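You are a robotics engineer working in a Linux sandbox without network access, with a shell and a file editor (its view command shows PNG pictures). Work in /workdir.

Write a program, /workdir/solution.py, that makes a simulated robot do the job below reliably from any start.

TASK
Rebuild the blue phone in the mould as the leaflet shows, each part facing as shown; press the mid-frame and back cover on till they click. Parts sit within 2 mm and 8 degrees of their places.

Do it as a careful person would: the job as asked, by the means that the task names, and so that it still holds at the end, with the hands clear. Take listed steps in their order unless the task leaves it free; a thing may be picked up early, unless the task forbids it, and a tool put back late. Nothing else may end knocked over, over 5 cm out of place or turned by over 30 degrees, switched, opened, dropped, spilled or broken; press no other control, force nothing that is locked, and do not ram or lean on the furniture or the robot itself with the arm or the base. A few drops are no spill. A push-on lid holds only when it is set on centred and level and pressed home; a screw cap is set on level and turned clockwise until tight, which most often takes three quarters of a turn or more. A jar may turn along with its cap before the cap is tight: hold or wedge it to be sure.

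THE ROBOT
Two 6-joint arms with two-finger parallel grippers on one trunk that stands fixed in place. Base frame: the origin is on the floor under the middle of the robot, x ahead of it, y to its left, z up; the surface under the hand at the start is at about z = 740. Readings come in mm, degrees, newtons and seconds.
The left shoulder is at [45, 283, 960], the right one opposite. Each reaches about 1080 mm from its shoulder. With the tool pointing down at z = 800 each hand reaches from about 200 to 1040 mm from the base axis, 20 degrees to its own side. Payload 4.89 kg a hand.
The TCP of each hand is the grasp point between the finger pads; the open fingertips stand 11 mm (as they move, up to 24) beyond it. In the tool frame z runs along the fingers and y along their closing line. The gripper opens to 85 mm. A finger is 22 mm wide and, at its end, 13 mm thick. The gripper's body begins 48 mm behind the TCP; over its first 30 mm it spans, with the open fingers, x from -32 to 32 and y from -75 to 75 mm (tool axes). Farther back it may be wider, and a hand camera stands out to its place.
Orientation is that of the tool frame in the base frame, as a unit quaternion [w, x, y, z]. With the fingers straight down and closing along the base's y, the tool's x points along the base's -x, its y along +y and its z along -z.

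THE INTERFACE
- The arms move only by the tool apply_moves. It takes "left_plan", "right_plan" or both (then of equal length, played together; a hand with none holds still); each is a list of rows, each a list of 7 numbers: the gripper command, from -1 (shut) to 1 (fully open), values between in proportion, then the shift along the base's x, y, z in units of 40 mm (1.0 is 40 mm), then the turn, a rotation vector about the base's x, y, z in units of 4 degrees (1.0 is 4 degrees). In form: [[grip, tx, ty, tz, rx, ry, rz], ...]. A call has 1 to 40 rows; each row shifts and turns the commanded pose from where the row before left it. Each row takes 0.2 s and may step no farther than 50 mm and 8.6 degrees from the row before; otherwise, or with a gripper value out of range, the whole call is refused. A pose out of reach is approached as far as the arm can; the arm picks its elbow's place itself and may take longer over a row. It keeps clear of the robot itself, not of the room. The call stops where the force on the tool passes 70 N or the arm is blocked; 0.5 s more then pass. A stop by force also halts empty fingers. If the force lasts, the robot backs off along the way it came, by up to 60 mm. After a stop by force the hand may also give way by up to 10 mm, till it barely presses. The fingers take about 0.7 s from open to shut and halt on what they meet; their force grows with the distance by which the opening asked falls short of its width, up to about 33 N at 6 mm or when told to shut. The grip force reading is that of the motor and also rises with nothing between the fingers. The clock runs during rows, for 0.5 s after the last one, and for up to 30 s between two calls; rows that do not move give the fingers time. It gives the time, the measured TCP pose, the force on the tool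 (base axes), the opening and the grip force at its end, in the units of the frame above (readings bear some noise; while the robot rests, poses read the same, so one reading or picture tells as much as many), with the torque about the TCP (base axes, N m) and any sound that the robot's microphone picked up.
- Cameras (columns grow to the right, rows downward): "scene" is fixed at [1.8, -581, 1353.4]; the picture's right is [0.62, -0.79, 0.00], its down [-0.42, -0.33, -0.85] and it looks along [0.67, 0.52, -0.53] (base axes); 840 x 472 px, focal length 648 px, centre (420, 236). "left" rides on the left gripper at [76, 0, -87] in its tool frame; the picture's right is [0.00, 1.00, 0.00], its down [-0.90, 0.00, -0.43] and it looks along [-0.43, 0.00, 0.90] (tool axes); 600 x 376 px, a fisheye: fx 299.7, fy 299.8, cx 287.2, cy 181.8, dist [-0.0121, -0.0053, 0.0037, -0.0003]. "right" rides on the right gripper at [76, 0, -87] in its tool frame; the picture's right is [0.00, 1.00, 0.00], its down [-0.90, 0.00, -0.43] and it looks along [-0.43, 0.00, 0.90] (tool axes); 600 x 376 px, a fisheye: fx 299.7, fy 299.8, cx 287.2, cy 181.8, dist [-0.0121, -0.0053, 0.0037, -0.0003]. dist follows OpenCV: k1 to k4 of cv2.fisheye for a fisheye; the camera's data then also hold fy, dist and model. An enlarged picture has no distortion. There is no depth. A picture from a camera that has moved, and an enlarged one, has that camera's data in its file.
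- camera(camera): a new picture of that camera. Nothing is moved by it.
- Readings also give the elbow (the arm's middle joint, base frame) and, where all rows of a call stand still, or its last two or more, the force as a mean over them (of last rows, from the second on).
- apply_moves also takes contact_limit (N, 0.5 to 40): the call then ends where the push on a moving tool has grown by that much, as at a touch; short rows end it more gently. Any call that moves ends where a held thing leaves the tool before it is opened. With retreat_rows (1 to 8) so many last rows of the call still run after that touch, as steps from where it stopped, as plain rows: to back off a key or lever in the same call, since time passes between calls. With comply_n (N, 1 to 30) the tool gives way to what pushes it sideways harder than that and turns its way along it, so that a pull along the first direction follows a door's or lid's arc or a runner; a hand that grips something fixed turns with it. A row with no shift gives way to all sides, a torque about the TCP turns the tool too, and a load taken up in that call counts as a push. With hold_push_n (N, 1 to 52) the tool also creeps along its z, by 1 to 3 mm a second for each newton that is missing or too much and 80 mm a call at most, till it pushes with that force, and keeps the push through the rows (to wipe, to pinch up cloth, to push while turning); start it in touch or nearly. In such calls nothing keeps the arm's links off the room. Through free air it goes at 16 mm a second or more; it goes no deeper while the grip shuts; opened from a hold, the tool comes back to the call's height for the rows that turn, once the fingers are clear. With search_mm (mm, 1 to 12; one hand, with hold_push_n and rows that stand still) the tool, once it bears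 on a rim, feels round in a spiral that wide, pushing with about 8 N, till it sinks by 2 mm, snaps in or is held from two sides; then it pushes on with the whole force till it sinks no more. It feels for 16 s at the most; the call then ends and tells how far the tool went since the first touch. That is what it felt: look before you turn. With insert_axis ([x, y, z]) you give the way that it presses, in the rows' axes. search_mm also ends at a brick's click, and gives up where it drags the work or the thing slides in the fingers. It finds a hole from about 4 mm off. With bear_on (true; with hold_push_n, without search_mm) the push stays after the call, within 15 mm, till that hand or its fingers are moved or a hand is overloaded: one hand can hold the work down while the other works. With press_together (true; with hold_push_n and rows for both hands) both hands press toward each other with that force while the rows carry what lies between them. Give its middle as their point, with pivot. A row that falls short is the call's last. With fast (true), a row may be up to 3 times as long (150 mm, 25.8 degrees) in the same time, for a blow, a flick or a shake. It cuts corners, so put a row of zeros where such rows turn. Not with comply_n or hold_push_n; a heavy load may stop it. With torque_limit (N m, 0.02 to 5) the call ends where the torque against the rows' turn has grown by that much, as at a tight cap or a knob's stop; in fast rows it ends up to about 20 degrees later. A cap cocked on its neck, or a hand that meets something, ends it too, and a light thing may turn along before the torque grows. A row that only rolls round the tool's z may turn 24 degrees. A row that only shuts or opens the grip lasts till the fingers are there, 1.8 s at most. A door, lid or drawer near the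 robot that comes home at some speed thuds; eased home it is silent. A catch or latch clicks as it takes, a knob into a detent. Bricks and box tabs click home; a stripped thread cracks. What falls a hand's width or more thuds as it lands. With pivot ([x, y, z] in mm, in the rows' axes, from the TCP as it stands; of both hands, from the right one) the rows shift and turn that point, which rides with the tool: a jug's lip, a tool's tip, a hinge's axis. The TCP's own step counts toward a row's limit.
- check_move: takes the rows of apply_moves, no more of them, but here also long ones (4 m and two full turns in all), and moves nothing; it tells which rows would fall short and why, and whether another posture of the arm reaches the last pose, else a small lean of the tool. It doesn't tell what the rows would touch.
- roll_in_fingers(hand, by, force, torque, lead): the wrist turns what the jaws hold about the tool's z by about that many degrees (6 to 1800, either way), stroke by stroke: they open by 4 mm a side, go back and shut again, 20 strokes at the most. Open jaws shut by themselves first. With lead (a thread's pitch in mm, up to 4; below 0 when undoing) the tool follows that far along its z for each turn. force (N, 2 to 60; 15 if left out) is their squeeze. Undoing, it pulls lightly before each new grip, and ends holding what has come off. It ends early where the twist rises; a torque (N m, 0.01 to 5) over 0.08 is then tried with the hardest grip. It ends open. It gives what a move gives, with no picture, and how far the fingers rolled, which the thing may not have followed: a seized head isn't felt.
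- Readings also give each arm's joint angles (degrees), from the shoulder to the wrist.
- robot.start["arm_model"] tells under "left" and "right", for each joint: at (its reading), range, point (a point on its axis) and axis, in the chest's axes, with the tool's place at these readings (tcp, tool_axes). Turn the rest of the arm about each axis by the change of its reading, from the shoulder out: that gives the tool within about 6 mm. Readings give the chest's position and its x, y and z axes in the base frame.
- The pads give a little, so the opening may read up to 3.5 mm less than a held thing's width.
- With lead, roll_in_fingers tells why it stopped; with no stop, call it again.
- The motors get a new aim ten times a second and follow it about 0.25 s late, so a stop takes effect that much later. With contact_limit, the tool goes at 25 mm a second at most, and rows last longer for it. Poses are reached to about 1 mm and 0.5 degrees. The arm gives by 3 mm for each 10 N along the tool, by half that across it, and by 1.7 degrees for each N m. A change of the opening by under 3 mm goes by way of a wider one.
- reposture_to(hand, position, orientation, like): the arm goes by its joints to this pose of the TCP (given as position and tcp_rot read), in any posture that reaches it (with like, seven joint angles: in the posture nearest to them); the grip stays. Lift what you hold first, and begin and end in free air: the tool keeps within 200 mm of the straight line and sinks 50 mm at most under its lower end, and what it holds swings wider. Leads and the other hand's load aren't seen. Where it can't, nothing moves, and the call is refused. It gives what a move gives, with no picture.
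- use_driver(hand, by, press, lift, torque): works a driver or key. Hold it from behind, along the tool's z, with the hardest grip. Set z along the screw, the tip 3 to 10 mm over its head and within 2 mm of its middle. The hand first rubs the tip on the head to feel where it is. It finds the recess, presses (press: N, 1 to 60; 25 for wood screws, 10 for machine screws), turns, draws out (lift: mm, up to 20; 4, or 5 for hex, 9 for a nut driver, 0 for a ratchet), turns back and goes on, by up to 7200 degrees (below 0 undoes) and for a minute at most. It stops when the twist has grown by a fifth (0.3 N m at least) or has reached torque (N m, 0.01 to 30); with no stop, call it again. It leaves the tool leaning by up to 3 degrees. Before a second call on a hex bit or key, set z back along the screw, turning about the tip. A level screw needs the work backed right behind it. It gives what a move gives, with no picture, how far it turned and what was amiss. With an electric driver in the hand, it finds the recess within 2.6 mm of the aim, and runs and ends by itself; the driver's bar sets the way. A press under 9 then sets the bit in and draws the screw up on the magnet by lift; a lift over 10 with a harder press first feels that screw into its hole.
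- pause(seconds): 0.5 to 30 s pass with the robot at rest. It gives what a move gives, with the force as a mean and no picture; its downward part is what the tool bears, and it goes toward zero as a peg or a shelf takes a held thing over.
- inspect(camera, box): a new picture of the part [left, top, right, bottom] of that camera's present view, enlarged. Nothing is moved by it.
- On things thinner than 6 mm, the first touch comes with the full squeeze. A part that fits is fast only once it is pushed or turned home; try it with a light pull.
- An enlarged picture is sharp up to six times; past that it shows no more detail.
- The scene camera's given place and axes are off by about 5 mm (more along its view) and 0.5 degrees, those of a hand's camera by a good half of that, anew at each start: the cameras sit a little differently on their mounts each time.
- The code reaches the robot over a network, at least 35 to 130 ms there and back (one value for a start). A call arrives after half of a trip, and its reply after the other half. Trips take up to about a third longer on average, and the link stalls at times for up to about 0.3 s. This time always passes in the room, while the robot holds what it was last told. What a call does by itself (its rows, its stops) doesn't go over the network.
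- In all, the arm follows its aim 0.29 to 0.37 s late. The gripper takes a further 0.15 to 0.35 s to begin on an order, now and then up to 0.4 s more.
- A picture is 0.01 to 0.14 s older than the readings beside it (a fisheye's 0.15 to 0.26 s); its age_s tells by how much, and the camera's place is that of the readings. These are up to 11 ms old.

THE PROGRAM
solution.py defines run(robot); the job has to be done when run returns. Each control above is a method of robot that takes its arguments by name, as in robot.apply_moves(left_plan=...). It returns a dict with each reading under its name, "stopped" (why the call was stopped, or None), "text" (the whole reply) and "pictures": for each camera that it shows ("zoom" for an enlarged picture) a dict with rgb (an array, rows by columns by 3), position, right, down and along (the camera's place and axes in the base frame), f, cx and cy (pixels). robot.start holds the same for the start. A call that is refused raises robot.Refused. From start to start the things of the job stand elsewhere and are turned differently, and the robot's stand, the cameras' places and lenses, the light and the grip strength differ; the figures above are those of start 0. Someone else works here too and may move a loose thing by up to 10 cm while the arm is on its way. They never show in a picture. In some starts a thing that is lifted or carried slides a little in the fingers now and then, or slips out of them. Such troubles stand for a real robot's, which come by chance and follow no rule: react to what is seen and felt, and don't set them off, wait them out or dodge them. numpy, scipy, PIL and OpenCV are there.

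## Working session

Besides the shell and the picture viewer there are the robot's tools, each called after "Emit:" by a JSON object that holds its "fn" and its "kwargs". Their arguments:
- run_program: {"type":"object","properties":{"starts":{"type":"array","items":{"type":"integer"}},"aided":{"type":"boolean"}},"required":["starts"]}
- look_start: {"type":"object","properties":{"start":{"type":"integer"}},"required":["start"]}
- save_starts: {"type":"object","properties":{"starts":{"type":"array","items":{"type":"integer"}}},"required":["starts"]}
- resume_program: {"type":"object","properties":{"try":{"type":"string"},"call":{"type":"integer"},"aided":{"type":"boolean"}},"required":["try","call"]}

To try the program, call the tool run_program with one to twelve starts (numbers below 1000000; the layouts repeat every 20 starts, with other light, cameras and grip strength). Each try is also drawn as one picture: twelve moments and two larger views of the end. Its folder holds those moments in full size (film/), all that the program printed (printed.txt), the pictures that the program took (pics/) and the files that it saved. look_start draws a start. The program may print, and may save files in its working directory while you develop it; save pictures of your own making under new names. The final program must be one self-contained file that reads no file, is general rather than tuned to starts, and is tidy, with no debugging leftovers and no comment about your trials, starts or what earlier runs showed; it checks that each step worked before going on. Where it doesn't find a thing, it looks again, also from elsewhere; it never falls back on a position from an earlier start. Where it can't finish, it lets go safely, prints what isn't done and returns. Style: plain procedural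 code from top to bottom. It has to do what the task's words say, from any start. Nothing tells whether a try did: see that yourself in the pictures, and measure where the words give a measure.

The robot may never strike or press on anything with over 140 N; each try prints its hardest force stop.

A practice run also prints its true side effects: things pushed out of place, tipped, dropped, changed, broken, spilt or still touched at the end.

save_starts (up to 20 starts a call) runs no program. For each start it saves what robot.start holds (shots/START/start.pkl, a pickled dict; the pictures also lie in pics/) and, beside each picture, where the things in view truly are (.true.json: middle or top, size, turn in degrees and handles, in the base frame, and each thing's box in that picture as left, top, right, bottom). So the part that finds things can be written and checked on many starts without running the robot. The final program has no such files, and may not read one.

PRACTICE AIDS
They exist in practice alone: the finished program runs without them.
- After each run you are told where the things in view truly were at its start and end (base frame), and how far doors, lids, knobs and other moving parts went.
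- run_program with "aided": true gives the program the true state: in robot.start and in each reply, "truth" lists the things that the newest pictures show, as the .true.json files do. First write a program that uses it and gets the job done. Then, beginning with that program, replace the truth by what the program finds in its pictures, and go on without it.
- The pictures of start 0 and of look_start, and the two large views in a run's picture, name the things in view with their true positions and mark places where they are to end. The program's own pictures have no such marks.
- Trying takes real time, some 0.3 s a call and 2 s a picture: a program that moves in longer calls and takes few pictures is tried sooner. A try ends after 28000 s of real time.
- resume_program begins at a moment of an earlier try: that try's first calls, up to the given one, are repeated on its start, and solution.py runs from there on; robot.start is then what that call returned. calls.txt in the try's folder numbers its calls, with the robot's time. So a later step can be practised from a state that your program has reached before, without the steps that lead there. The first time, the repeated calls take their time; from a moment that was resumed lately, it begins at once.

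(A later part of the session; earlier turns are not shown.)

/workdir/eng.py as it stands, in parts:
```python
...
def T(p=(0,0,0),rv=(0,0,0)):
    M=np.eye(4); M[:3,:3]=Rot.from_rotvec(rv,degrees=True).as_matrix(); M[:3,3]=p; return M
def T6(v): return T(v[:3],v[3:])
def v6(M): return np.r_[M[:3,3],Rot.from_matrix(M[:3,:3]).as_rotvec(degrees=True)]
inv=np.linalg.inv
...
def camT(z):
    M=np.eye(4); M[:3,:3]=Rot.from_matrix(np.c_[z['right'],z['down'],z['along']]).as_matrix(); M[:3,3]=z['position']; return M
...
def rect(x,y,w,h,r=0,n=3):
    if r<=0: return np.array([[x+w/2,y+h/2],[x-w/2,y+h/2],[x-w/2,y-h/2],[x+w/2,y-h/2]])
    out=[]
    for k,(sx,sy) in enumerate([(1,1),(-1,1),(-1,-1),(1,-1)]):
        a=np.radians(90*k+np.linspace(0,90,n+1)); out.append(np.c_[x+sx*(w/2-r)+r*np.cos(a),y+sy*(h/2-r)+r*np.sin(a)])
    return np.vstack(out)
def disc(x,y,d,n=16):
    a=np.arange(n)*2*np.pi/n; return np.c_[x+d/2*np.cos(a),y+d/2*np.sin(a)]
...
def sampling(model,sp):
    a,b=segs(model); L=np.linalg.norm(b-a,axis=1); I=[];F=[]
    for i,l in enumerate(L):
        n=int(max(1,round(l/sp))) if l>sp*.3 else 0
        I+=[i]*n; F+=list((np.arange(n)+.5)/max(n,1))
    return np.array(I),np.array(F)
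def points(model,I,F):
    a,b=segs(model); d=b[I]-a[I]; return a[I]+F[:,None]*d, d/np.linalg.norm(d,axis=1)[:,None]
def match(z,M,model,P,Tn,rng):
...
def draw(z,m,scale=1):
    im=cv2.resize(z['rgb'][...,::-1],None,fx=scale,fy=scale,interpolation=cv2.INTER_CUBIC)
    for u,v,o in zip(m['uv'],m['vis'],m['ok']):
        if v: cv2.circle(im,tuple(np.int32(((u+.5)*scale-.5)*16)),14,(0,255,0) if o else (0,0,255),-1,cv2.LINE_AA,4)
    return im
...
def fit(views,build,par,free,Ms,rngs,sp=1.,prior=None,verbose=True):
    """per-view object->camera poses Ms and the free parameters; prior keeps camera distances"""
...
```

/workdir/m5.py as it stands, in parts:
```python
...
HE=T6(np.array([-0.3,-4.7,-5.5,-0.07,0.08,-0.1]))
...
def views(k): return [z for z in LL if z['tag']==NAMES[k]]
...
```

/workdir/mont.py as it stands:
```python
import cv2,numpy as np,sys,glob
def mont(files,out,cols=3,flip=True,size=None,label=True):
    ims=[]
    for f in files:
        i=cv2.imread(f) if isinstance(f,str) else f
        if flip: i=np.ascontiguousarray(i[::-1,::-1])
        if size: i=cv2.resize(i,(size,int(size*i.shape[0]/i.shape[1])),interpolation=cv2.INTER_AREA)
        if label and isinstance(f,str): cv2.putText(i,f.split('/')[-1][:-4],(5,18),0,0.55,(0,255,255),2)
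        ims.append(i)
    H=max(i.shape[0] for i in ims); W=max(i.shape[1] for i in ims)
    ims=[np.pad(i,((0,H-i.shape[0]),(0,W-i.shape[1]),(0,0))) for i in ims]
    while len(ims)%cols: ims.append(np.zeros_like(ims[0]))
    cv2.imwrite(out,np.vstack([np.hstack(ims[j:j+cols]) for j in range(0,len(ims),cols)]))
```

View /workdir/v/a.png

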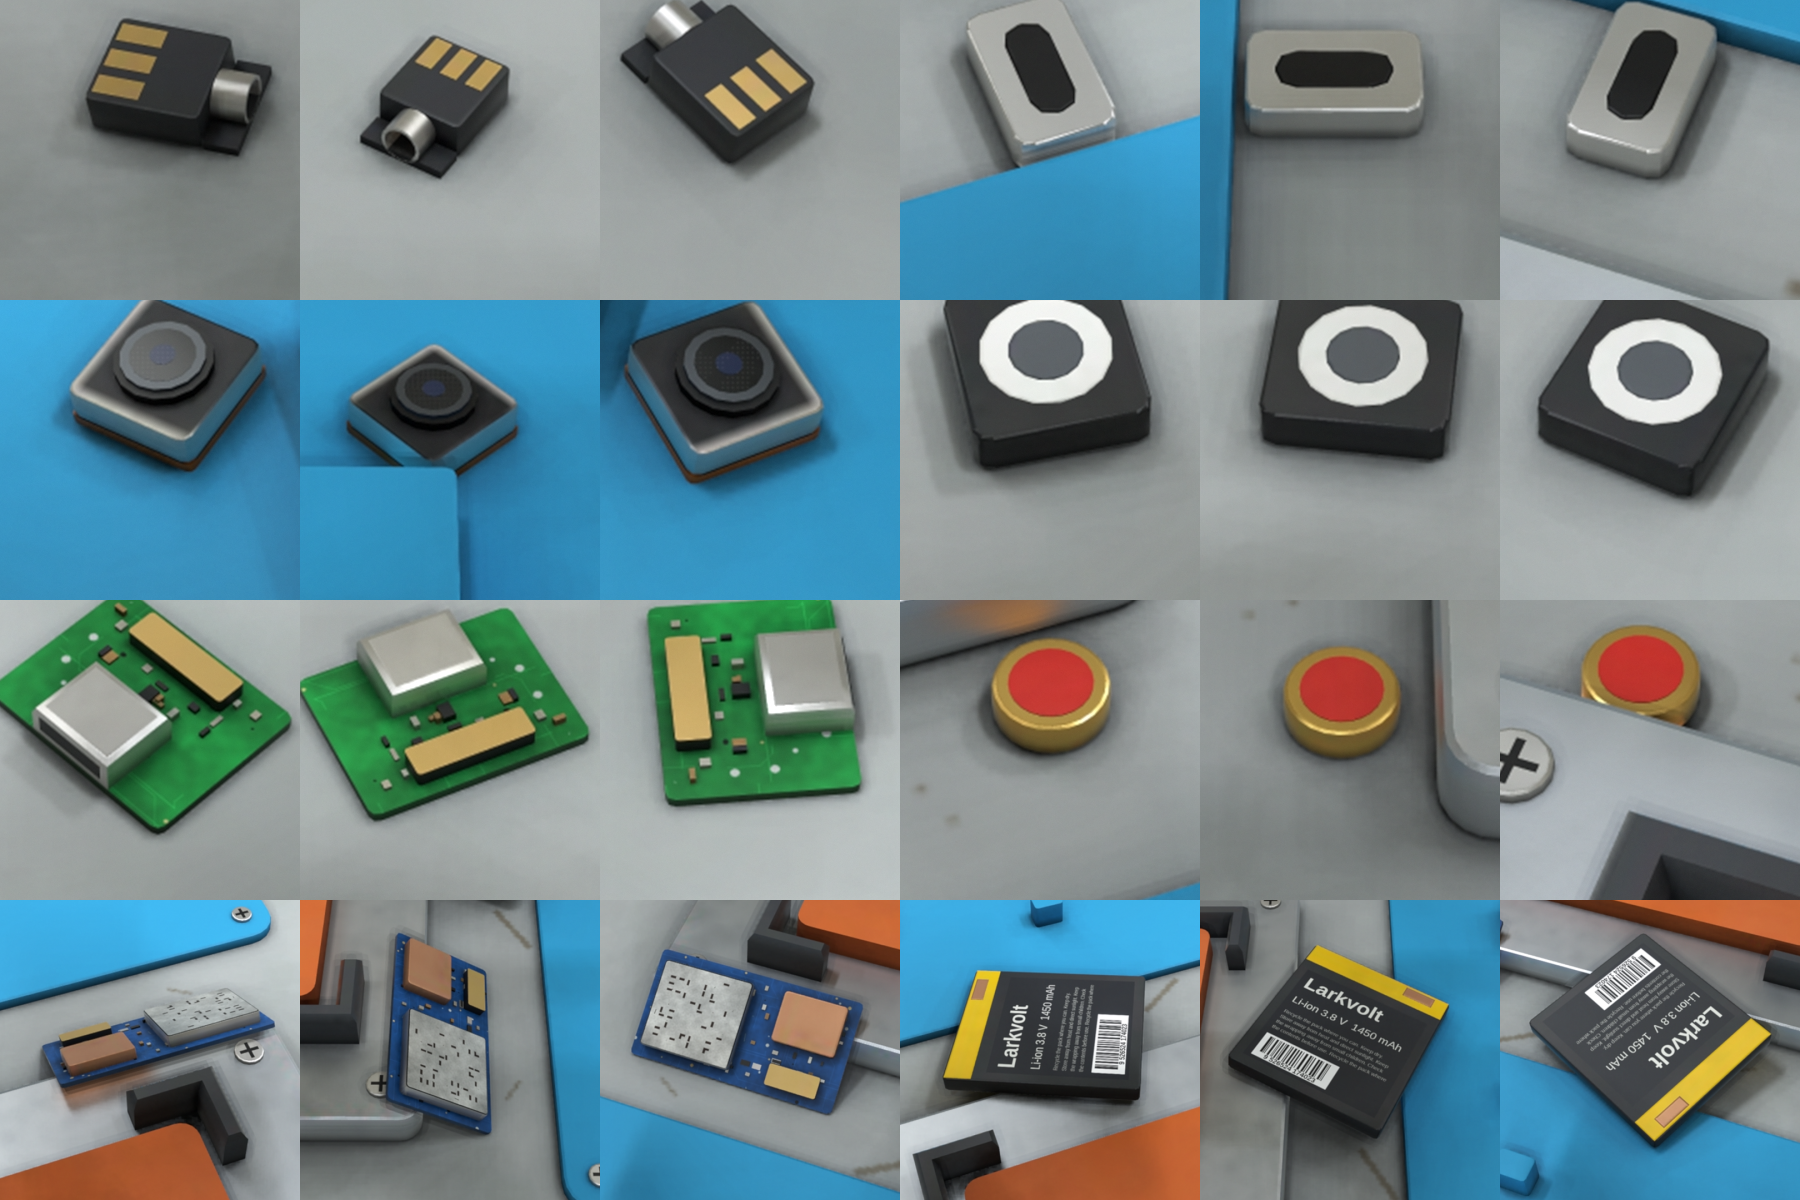

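View /workdir/v/b.png

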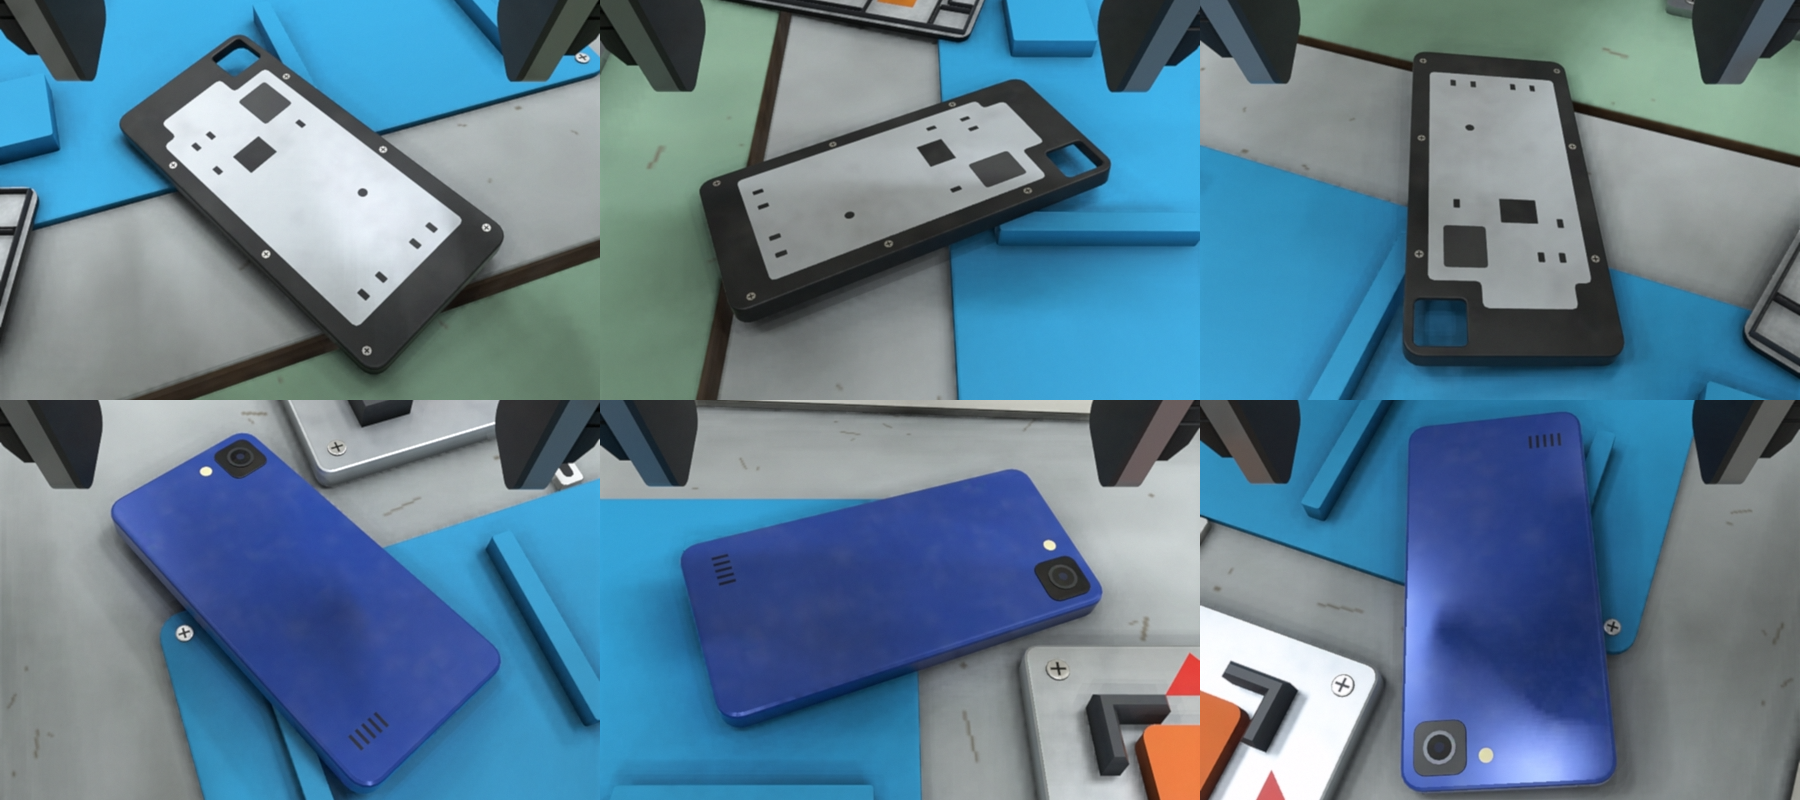

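```bash
cd /workdir; cat > m6.py <<'EOF'
from m5 import *
import sys
INIT=pickle.load(open('init.pkl','rb'))
K=(45,45,48); GOLD=(205,170,90); SIL=(170,170,170); WH=(220,220,220)
# x,y,w,h,r,z1,base(index of prism it stands on or None),decal?,colour,flags
SPEC=dict(
 jack=[(0,-1.7,9,9.9,.5,3.6,None,0,K,'tb'),(0,4.9,9,3.2,0,.6,None,0,K,'tb'),(-2.8,-4.5,1.9,4.1,0,0,0,1,GOLD,'t'),(0,-4.5,1.9,4.1,0,0,0,1,GOLD,'t'),(2.8,-4.5,1.9,4.1,0,0,0,1,GOLD,'t'),(0,4.9,3.6,3.2,0,3.2,1,0,SIL,'')],
 ear=[(0,0,14.6,8.6,1.4,3.6,None,0,SIL,'tb'),(0,0,9.9,3.9,1.9,0,0,1,(35,35,35),'t')],
 cam=[(0,0,12,12,.8,3.6,None,0,(70,70,70),'tb'),(0,0,7.3,7.3,9,5,0,0,(80,85,90),'t'),(0,0,5.5,5.5,9,0,1,1,(25,25,25),'t'),(0,0,2.2,2.2,9,0,2,1,(45,50,100),'t')],
 spk=[(0,0,14.9,16,1.4,3.6,None,0,K,'tb'),(0,0,11.1,11.1,9,0,0,1,WH,'t'),(0,0,6.3,6.3,9,0,1,1,(90,95,105),'t')],
 port=[(0,0,20.5,16,.8,.9,None,0,(35,130,55),'tb'),(0,-4.5,8.4,7,0,3.6,0,0,SIL,'tb'),(0,5.3,10.9,3,0,2.5,0,0,GOLD,'t')],
 motor=[(0,0,9.6,9.6,9,3.4,None,0,(190,150,60),'tb'),(0,0,7,7,9,0,0,1,(200,50,45),'t')],
 board=[(0,0,49.5,26,1,.9,None,0,(25,65,130),'tb'),(-11.5,0,21.5,20.5,.5,3.8,0,0,SIL,'tb'),(14.5,4.5,15,12,.7,3.3,0,0,(190,135,100),'tb'),(14.5,-8.5,12,5,.4,3.3,0,0,GOLD,'t')],
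 batt=[(0,0,44,50,1,4,None,0,K,'tb'),(0,21.4,43.6,7,0,0,0,1,(215,175,35),'t'),(13,22,8.8,3.3,0,0,1,1,(195,140,105),'t'),(-6.3,-17,22,8.5,0,0,0,1,WH,'t')],
 mid=[(0,0,56,118,5,5.5,None,0,K,'tb'),(0,-4,44,85,1.5,0,0,1,(170,175,180),'t'),(-5,41.5,25,8,1.5,0,0,1,(170,175,180),'t'),(11.7,26.7,12,13.7,1,0,1,1,(70,70,72),'t'),(-4,13.7,10.8,8.7,0,0,1,1,K,'t'),(18.7,49.5,13.3,13.3,2,0,0,1,(120,120,120),'')],
 cover=[(0,0,59.5,121.5,6.5,8,None,0,(40,55,150),'tb'),(18,49,15,15,3,0,0,1,K,'t'),(5.5,52,4.2,4.2,9,0,0,1,(230,225,190),'t'),(18,49,8.8,8.8,9,0,1,1,(90,90,100),'t'),(18,49,6.6,6.6,9,0,3,1,(30,30,35),'t')],
)
def mk(k):
    sp=SPEC[k]; par={}; free=[]
    for i,s in enumerate(sp):
        for n,v in zip('xywhrz',s[:6]):
            par[f'{n}{i}']=v
            if s[9]=='' or (i==0 and n in 'xy') or (n=='z' and s[7]) or (n=='r' and (s[4]==9 or s[4]<1.2)) or (n=='h' and s[4]==9): continue
            free.append(f'{n}{i}')
    def build(p):
        m=[]
        for i,s in enumerate(sp):
            x,y,w,h,r,z=[p[f'{n}{i}'] for n in 'xywhrz']
            z0=0 if s[6] is None else m[s[6]][2]
            poly=disc(x,y,w) if s[4]==9 else rect(x,y,w,h,min(r,min(w,h)/2-.02),2)
            m.append((poly,z0,z0+.03 if s[7] else z,s[8],s[9]))
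        return m
    return par,free,build
def align(V,Ms,model,sp,R=3):
    I,F=sampling(model,sp); P,Tn=points(model,I,F); out=[]
    for z,M in zip(V,Ms):
        best=(-1,M)
        for dx in np.arange(-R,R+.1,.5):
            for dy in np.arange(-R,R+.1,.5):
                M2=T([dx,dy,0])@M; m=match(z,M2,model,P,Tn,.5); sc=(m['ok']*m['w']).sum()
                if sc>best[0]: best=sc,M2
        out.append(best[1])
    return out
if __name__=='__main__':
  ims=[]
  for k in sys.argv[1:]:
    V=views(k); par,free,build=mk(k); big=par['w0']>30
    O=INIT[k]; sp=2 if big else .5
    Ms=[inv(camT(z)@HE)@O for z in V]; pri=Ms
    Ms=align(V,Ms,build(par),sp*2.5,2.5)
    print(k)
    for rep in range(2):
        par,Ms,ms=fit(V,build,par,free,Ms,[(1.5 if big else .7,0)]*2+[(1 if big else .5,1)]*2+[(.5 if big else .3,1)]*3,sp=sp,prior=pri,verbose=rep)
        Os=[camT(z)@HE@M for z,M in zip(V,Ms)]; O=O@T6(np.mean([v6(inv(O)@o) for o in Os],0)); pri=[inv(camT(z)@HE)@O for z in V]
    print('pose',v6(O),'scatter',np.std([v6(inv(O)@o) for o in Os],0))
    pickle.dump((par,Ms),open(f'fit_{k}.pkl','wb'))
    for i in (0,1,3,5):
        im=draw(V[i],ms[i],1 if big else 2); c=(ms[i]['uv'].mean(0)*(1 if big else 2)).astype(int); im=np.pad(im,((300,300),(300,300),(0,0))); ims.append(im[c[1]+75:c[1]+525,c[0]+75:c[0]+525].copy())
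  mont(ims,'v/a.png',cols=4,size=360)
EOF
time python m6.py jack ear cam spk port motor
```

```text
jack
res mm [0.01 0.04 0.03 0.02 0.03 0.03]
{'x0': 0.0, 'y0': -1.7, 'w0': 8.87, 'h0': 9.84, 'r0': 0.5, 'z0': 4.23, 'x1': 0.03, 'y1': 4.78, 'w1': 8.99, 'h1': 2.98, 'r1': 0.0, 'z1': 1.04, 'x2': -2.78, 'y2': -4.23, 'w2': 1.84, 'h2': 4.02, 'r2': 0.0, 'z2': 0.0, 'x3': 0.03, 'y3': -4.23, 'w3': 1.84, 'h3': 4.02, 'r3': 0.0, 'z3': 0.0, 'x4': 2.83, 'y4': -4.23, 'w4': 1.84, 'h4': 4.02, 'r4': 0.0, 'z4': 0.0, 'x5': 0.0, 'y5': 4.9, 'w5': 3.6, 'h5': 3.2, 'r5': 0.0, 'z5': 3.2}
pose [ 466.96 -280.78  739.27   -0.06   -0.02   57.9 ] scatter [0.65 0.56 0.63 0.03 0.06 0.05]
ear
res mm [0.03 0.04 0.04 0.03 0.03 0.02]
{'x0': 0.0, 'y0': 0.0, 'w0': 14.67, 'h0': 8.63, 'r0': 1.32, 'z0': 3.96, 'x1': 0.01, 'y1': -0.07, 'w1': 9.98, 'h1': 3.98, 'r1': 1.78, 'z1': 0.0}
pose [590.2   69.2  739.25   0.17  -0.11  90.29] scatter [0.39 0.57 1.02 0.12 0.09 0.08]
cam
res mm [0.02 0.01 0.01 0.01 0.01 0.01]
{'x0': 0.0, 'y0': 0.0, 'w0': 11.81, 'h0': 11.78, 'r0': 0.8, 'z0': 2.99, 'x1': 0.0, 'y1': -0.0, 'w1': 7.21, 'h1': 7.3, 'r1': 9.0, 'z1': 4.55, 'x2': 0.01, 'y2': -0.01, 'w2': 5.63, 'h2': 5.5, 'r2': 9.0, 'z2': 0.0, 'x3': -0.0, 'y3': -0.03, 'w3': 2.18, 'h3': 2.2, 'r3': 9.0, 'z3': 0.0}
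pose [ 681.35 -152.19  743.31    0.03    0.03  133.15] scatter [0.34 0.37 0.51 0.06 0.05 0.04]
spk
res mm [0.04 0.03 0.03 0.04 0.04 0.04]
{'x0': 0.0, 'y0': 0.0, 'w0': 14.64, 'h0': 15.86, 'r0': 1.32, 'z0': 4.51, 'x1': -0.04, 'y1': 0.03, 'w1': 11.2, 'h1': 11.1, 'r1': 9.0, 'z1': 0.0, 'x2': -0.04, 'y2': 0.01, 'w2': 6.38, 'h2': 6.3, 'r2': 9.0, 'z2': 0.0}
pose [444.89 -71.6  739.69  -0.01   0.07 173.33] scatter [0.71 0.6  0.85 0.13 0.09 0.07]
port
res mm [0.02 0.01 0.02 0.01 0.01 0.01]
{'x0': 0.0, 'y0': 0.0, 'w0': 20.63, 'h0': 16.27, 'r0': 0.8, 'z0': 0.94, 'x1': 0.0, 'y1': -4.42, 'w1': 8.57, 'h1': 7.02, 'r1': 0.0, 'z1': 3.73, 'x2': 0.01, 'y2': 5.39, 'w2': 11.03, 'h2': 3.03, 'r2': 0.0, 'z2': 2.54}
pose [437.4   13.82 739.64   0.    -0.01 115.63] scatter [0.54 0.64 0.31 0.1  0.02 0.03]
motor
res mm [0.06 0.05 0.05 0.03 0.04 0.04]
{'x0': 0.0, 'y0': 0.0, 'w0': 9.67, 'h0': 9.6, 'r0': 9.0, 'z0': 3.67, 'x1': -0.02, 'y1': -0.08, 'w1': 7.25, 'h1': 7.0, 'r1': 9.0, 'z1': 0.0}
pose [518.37  55.64 739.28  -0.02  -0.07  88.  ] scatter [0.56 0.63 1.27 0.05 0.02 0.  ]
real	0m8.138s
user	0m8.062s
sys	0m0.308s
```

View /workdir/v/a.png

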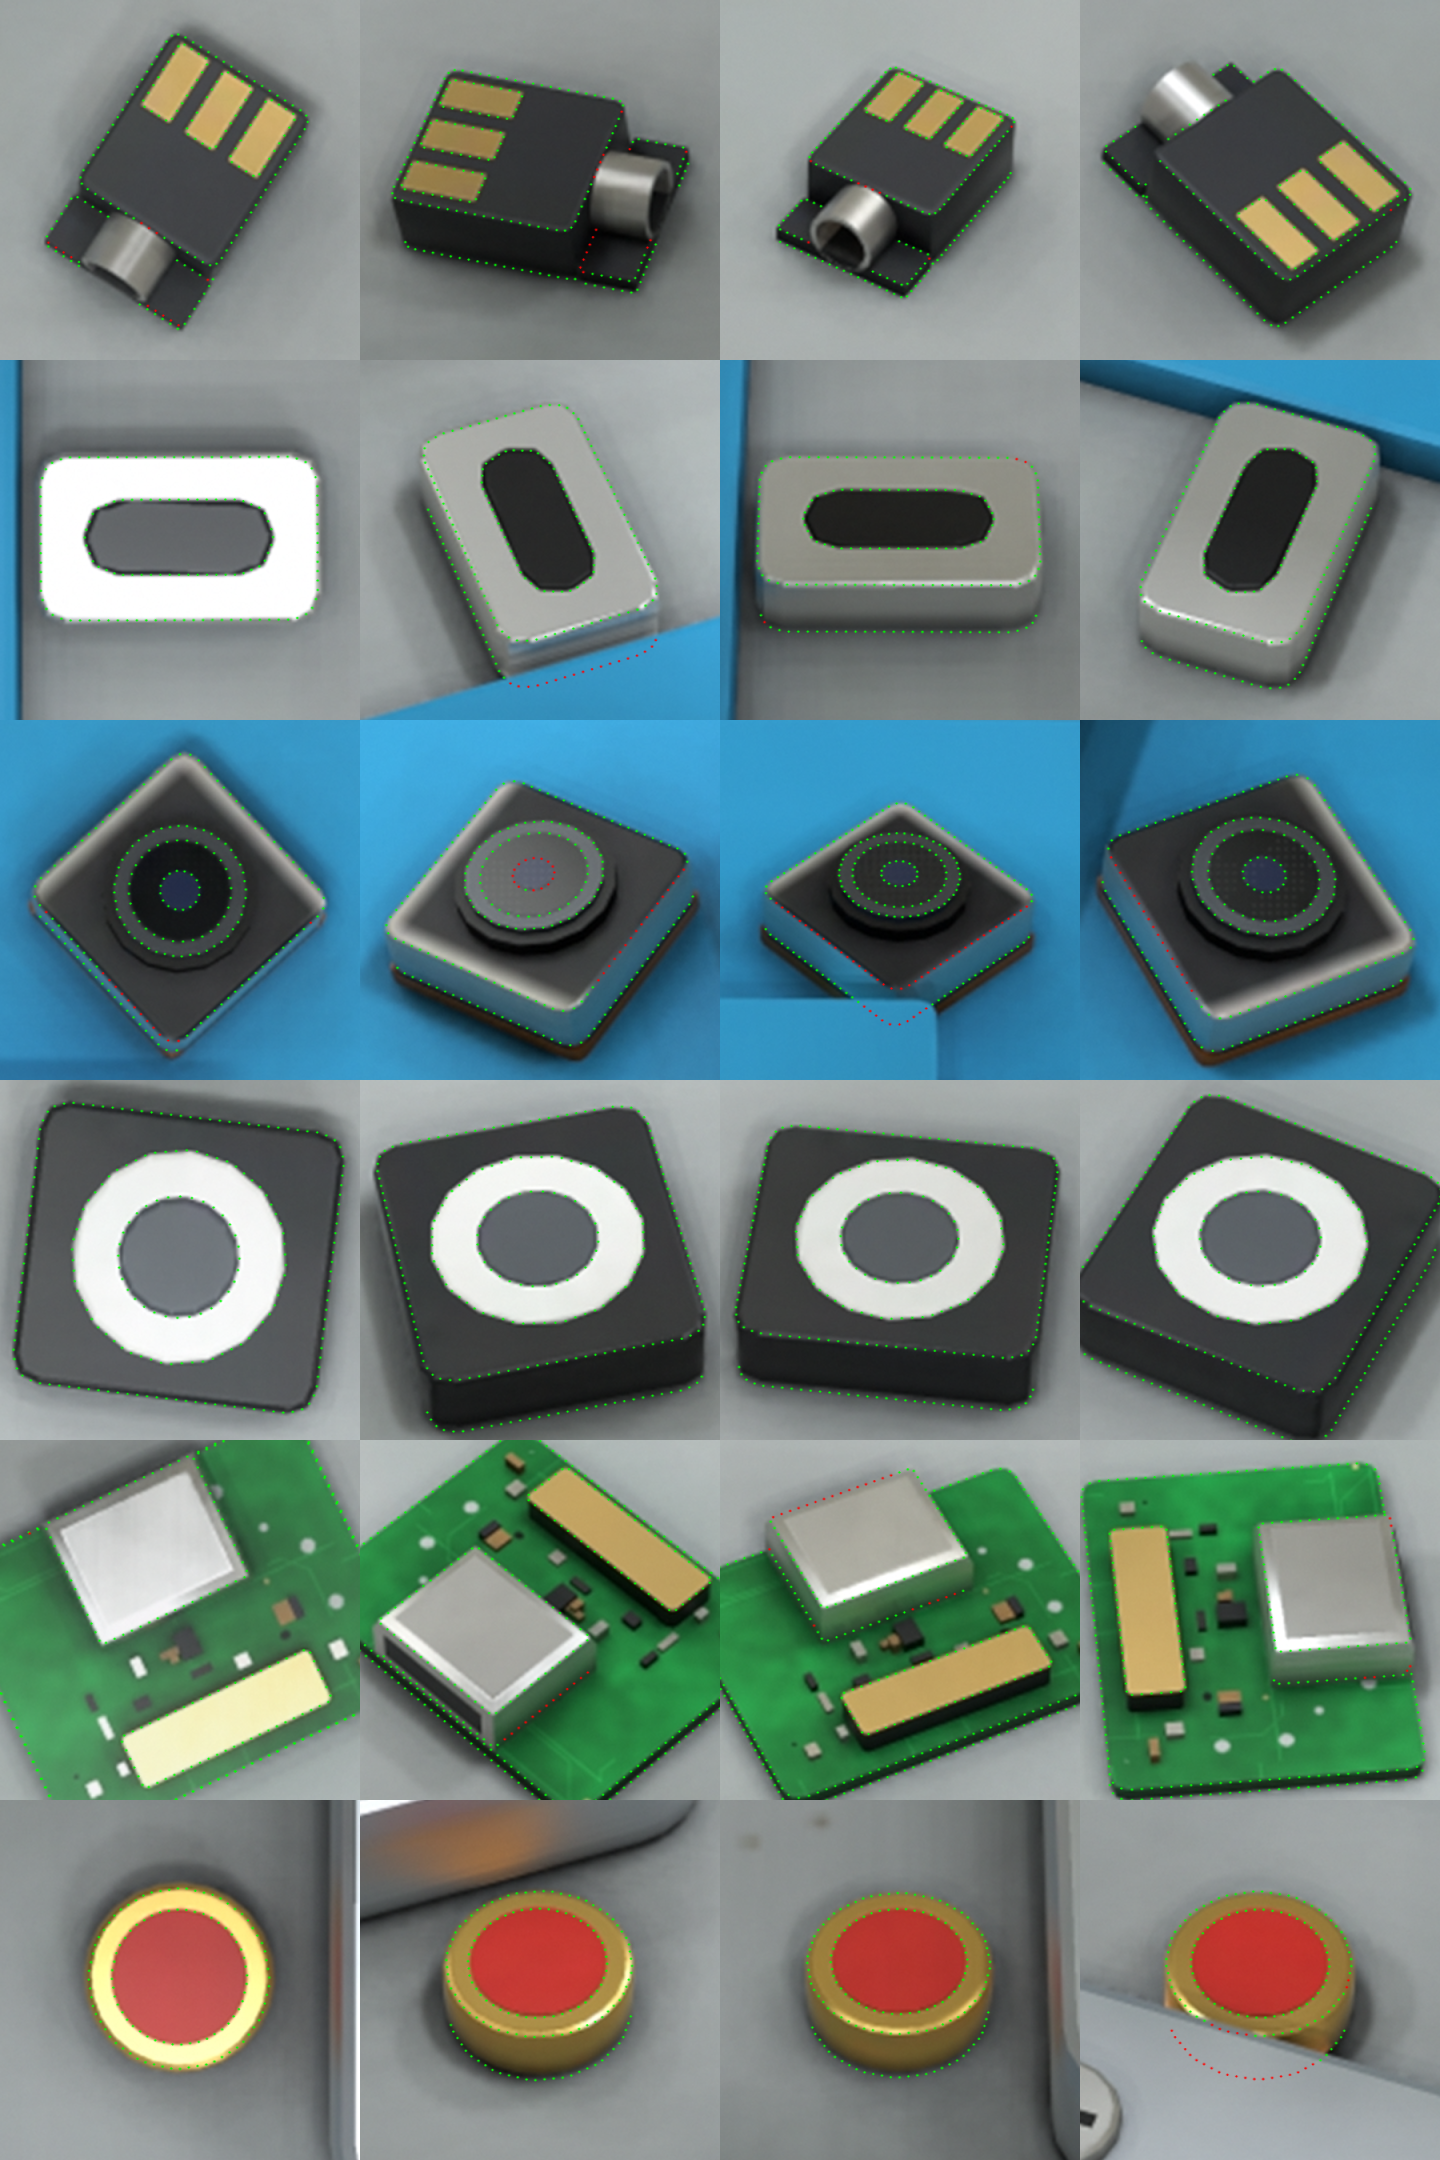

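```bash
cd /workdir; time python m6.py board batt mid cover; cp v/a.png v/b.png; cat > m7.py <<'EOF'
from m6 import *
K=(40,40,43)
par=dict(W=56,L=118,r=5,zf=3,zw=5,t=1.2,X=25.9,Y=56.8,yb=41.7,ym=13.3,yl=-38.9,xj=-14.8,xe=8.6,ye=45.8,xc=12,yc=42.7,xb=23.2,xs=-9.2,xm=13.6,yv=-45.3,dx=0,dy=-12,dw=30,dh=34,ox=8,oy=24,ow=12,oh=16)
def build(p):
    g=type('g',(),p); t=g.t
    m=[(rect(0,0,g.W,g.L,g.r),0,g.zf,(170,170,170),'tb'),(rect(g.dx,g.dy,g.dw,g.dh),g.zf,g.zf+.03,(70,70,74),'t'),(rect(g.ox,g.oy,g.ow,g.oh),g.zf,g.zf+.03,(215,130,50),'t')]
    def wall(x0,x1,y0,y1): m.append((rect((x0+x1)/2,(y0+y1)/2,x1-x0+t,y1-y0+t),g.zf,g.zw,K,'tb'))
    for s in (-1,1): wall(s*g.X,s*g.X,-g.Y,g.Y); wall(-g.X,g.X,s*g.Y,s*g.Y); wall(s*g.xb,s*g.xb,g.yl,g.ym); wall(s*g.xe,s*g.xe,g.ye,g.Y)
    wall(-g.X,g.X,g.yb,g.yb); wall(-g.X,g.X,g.ym,g.ym); wall(-g.X,g.xb,g.yl,g.yl); wall(g.xj,g.xj,g.yb,g.Y); wall(-g.xe,g.xe,g.ye,g.ye); wall(g.xc,g.xc,g.yc,g.Y); wall(g.xc,g.X,g.yc,g.yc)
    wall(g.xs,g.xs,-g.Y,g.yl); wall(g.xm,g.xm,-g.Y,g.yl); wall(g.xm,g.X,g.yv,g.yv)
    return m
V=views('frame'); O=INIT['frame']; Ms=[inv(camT(z)@HE)@O for z in V]; pri=Ms
Ms=align(V,Ms,build(par),6,2.5); free=list(par)
for rep in range(2):
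    par,Ms,ms=fit(V,build,par,free,Ms,[(.8,0)]*2+[(.7,1)]*2+[(.4,1)]*3,sp=1.5,prior=pri,verbose=rep)
    Os=[camT(z)@HE@M for z,M in zip(V,Ms)]; O=O@T6(np.mean([v6(inv(O)@o) for o in Os],0)); pri=[inv(camT(z)@HE)@O for z in V]
print(v6(O),np.std([v6(inv(O)@o) for o in Os],0)); pickle.dump((par,Ms),open('fit_frame.pkl','wb'))
mont([draw(V[i],ms[i],1) for i in (1,2,10,11,13,17)],'v/a.png')
EOF
time python m7.py
```

```text
board
res mm [0.06 0.05 0.04 0.07 0.03 0.03]
{'x0': 0.0, 'y0': 0.0, 'w0': 49.73, 'h0': 26.8, 'r0': 1.0, 'z0': 0.43, 'x1': -11.57, 'y1': 0.14, 'w1': 21.48, 'h1': 20.56, 'r1': 0.5, 'z1': 3.41, 'x2': 14.48, 'y2': 5.17, 'w2': 14.89, 'h2': 11.91, 'r2': 0.7, 'z2': 3.03, 'x3': 14.49, 'y3': -8.39, 'w3': 12.09, 'h3': 5.1, 'r3': 0.4, 'z3': 2.78}
pose [531.28 -52.38 745.5   32.08  -0.03  -0.16] scatter [0.54 1.09 0.61 0.13 0.07 0.07]
batt
res mm [0.02 0.03 0.02 0.02 0.04 0.03]
{'x0': 0.0, 'y0': 0.0, 'w0': 43.65, 'h0': 49.45, 'r0': 1.0, 'z0': 4.18, 'x1': 0.06, 'y1': 21.2, 'w1': 43.11, 'h1': 7.04, 'r1': 0.0, 'z1': 0.0, 'x2': 13.08, 'y2': 22.18, 'w2': 9.01, 'h2': 3.47, 'r2': 0.0, 'z2': 0.0, 'x3': -6.29, 'y3': -16.57, 'w3': 21.84, 'h3': 8.41, 'r3': 0.0, 'z3': 0.0}
pose [ 610.61  -62.74  746.43    4.86    7.79 -116.11] scatter [0.54 0.62 0.64 0.15 0.08 0.06]
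mid
res mm [0.04 0.11 0.04 0.07 0.06 0.06]
{'x0': 0.0, 'y0': 0.0, 'w0': 55.67, 'h0': 117.55, 'r0': 4.14, 'z0': 5.85, 'x1': -0.19, 'y1': -4.49, 'w1': 44.19, 'h1': 85.31, 'r1': 1.61, 'z1': 0.0, 'x2': -4.69, 'y2': 41.58, 'w2': 25.23, 'h2': 9.1, 'r2': 1.61, 'z2': 0.0, 'x3': 11.81, 'y3': 27.03, 'w3': 11.85, 'h3': 13.87, 'r3': 1.0, 'z3': 0.0, 'x4': -4.17, 'y4': 14.0, 'w4': 10.78, 'h4': 8.79, 'r4': 0.0, 'z4': 0.0, 'x5': 18.7, 'y5': 49.5, 'w5': 13.3, 'h5': 13.3, 'r5': 2.0, 'z5': 0.0}
pose [ 578.22  271.86  745.51  -10.92   -5.24 -155.96] scatter [0.41 0.82 0.8  0.07 0.19 0.06]
cover
res mm [0.07 0.07 0.06 0.06 0.06 0.09]
{'x0': 0.0, 'y0': 0.0, 'w0': 58.43, 'h0': 119.56, 'r0': 5.06, 'z0': 8.56, 'x1': 18.13, 'y1': 49.03, 'w1': 14.93, 'h1': 15.04, 'r1': 2.99, 'z1': 0.0, 'x2': 5.44, 'y2': 51.73, 'w2': 4.12, 'h2': 4.2, 'r2': 9.0, 'z2': 0.0, 'x3': 18.34, 'y3': 49.25, 'w3': 9.2, 'h3': 8.8, 'r3': 9.0, 'z3': 0.0, 'x4': 18.35, 'y4': 49.19, 'w4': 6.99, 'h4': 6.6, 'r4': 9.0, 'z4': 0.0}
pose [ 697.87   84.76  745.09    8.62    5.31 -157.76] scatter [0.61 0.62 0.62 0.33 0.24 0.16]
res mm [0.03 0.02 0.03 0.03 0.03 0.02 0.06 0.03 0.02 0.04 0.03 0.03 0.04 0.05 0.03 0.04 0.03 0.02]
{'W': 55.82, 'L': 117.56, 'r': 4.65, 'zf': 2.47, 'zw': 4.07, 't': 1.14, 'X': 25.68, 'Y': 56.59, 'yb': 41.64, 'ym': 13.35, 'yl': -38.46, 'xj': -14.74, 'xe': 8.45, 'ye': 45.63, 'xc': 11.74, 'yc': 42.64, 'xb': 22.91, 'xs': -8.75, 'xm': 13.74, 'yv': -44.64, 'dx': 0.01, 'dy': -11.94, 'dw': 29.8, 'dh': 33.81, 'ox': 7.97, 'oy': 23.93, 'ow': 11.86, 'oh': 15.84}
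[699.75 293.97 741.87  -0.56   2.55 161.8 ] [0.46 0.39 0.4  0.1  0.13 0.06]
real	0m6.855s
user	0m6.845s
sys	0m0.192s

real	0m26.278s
user	0m31.063s
sys	0m0.180s
```

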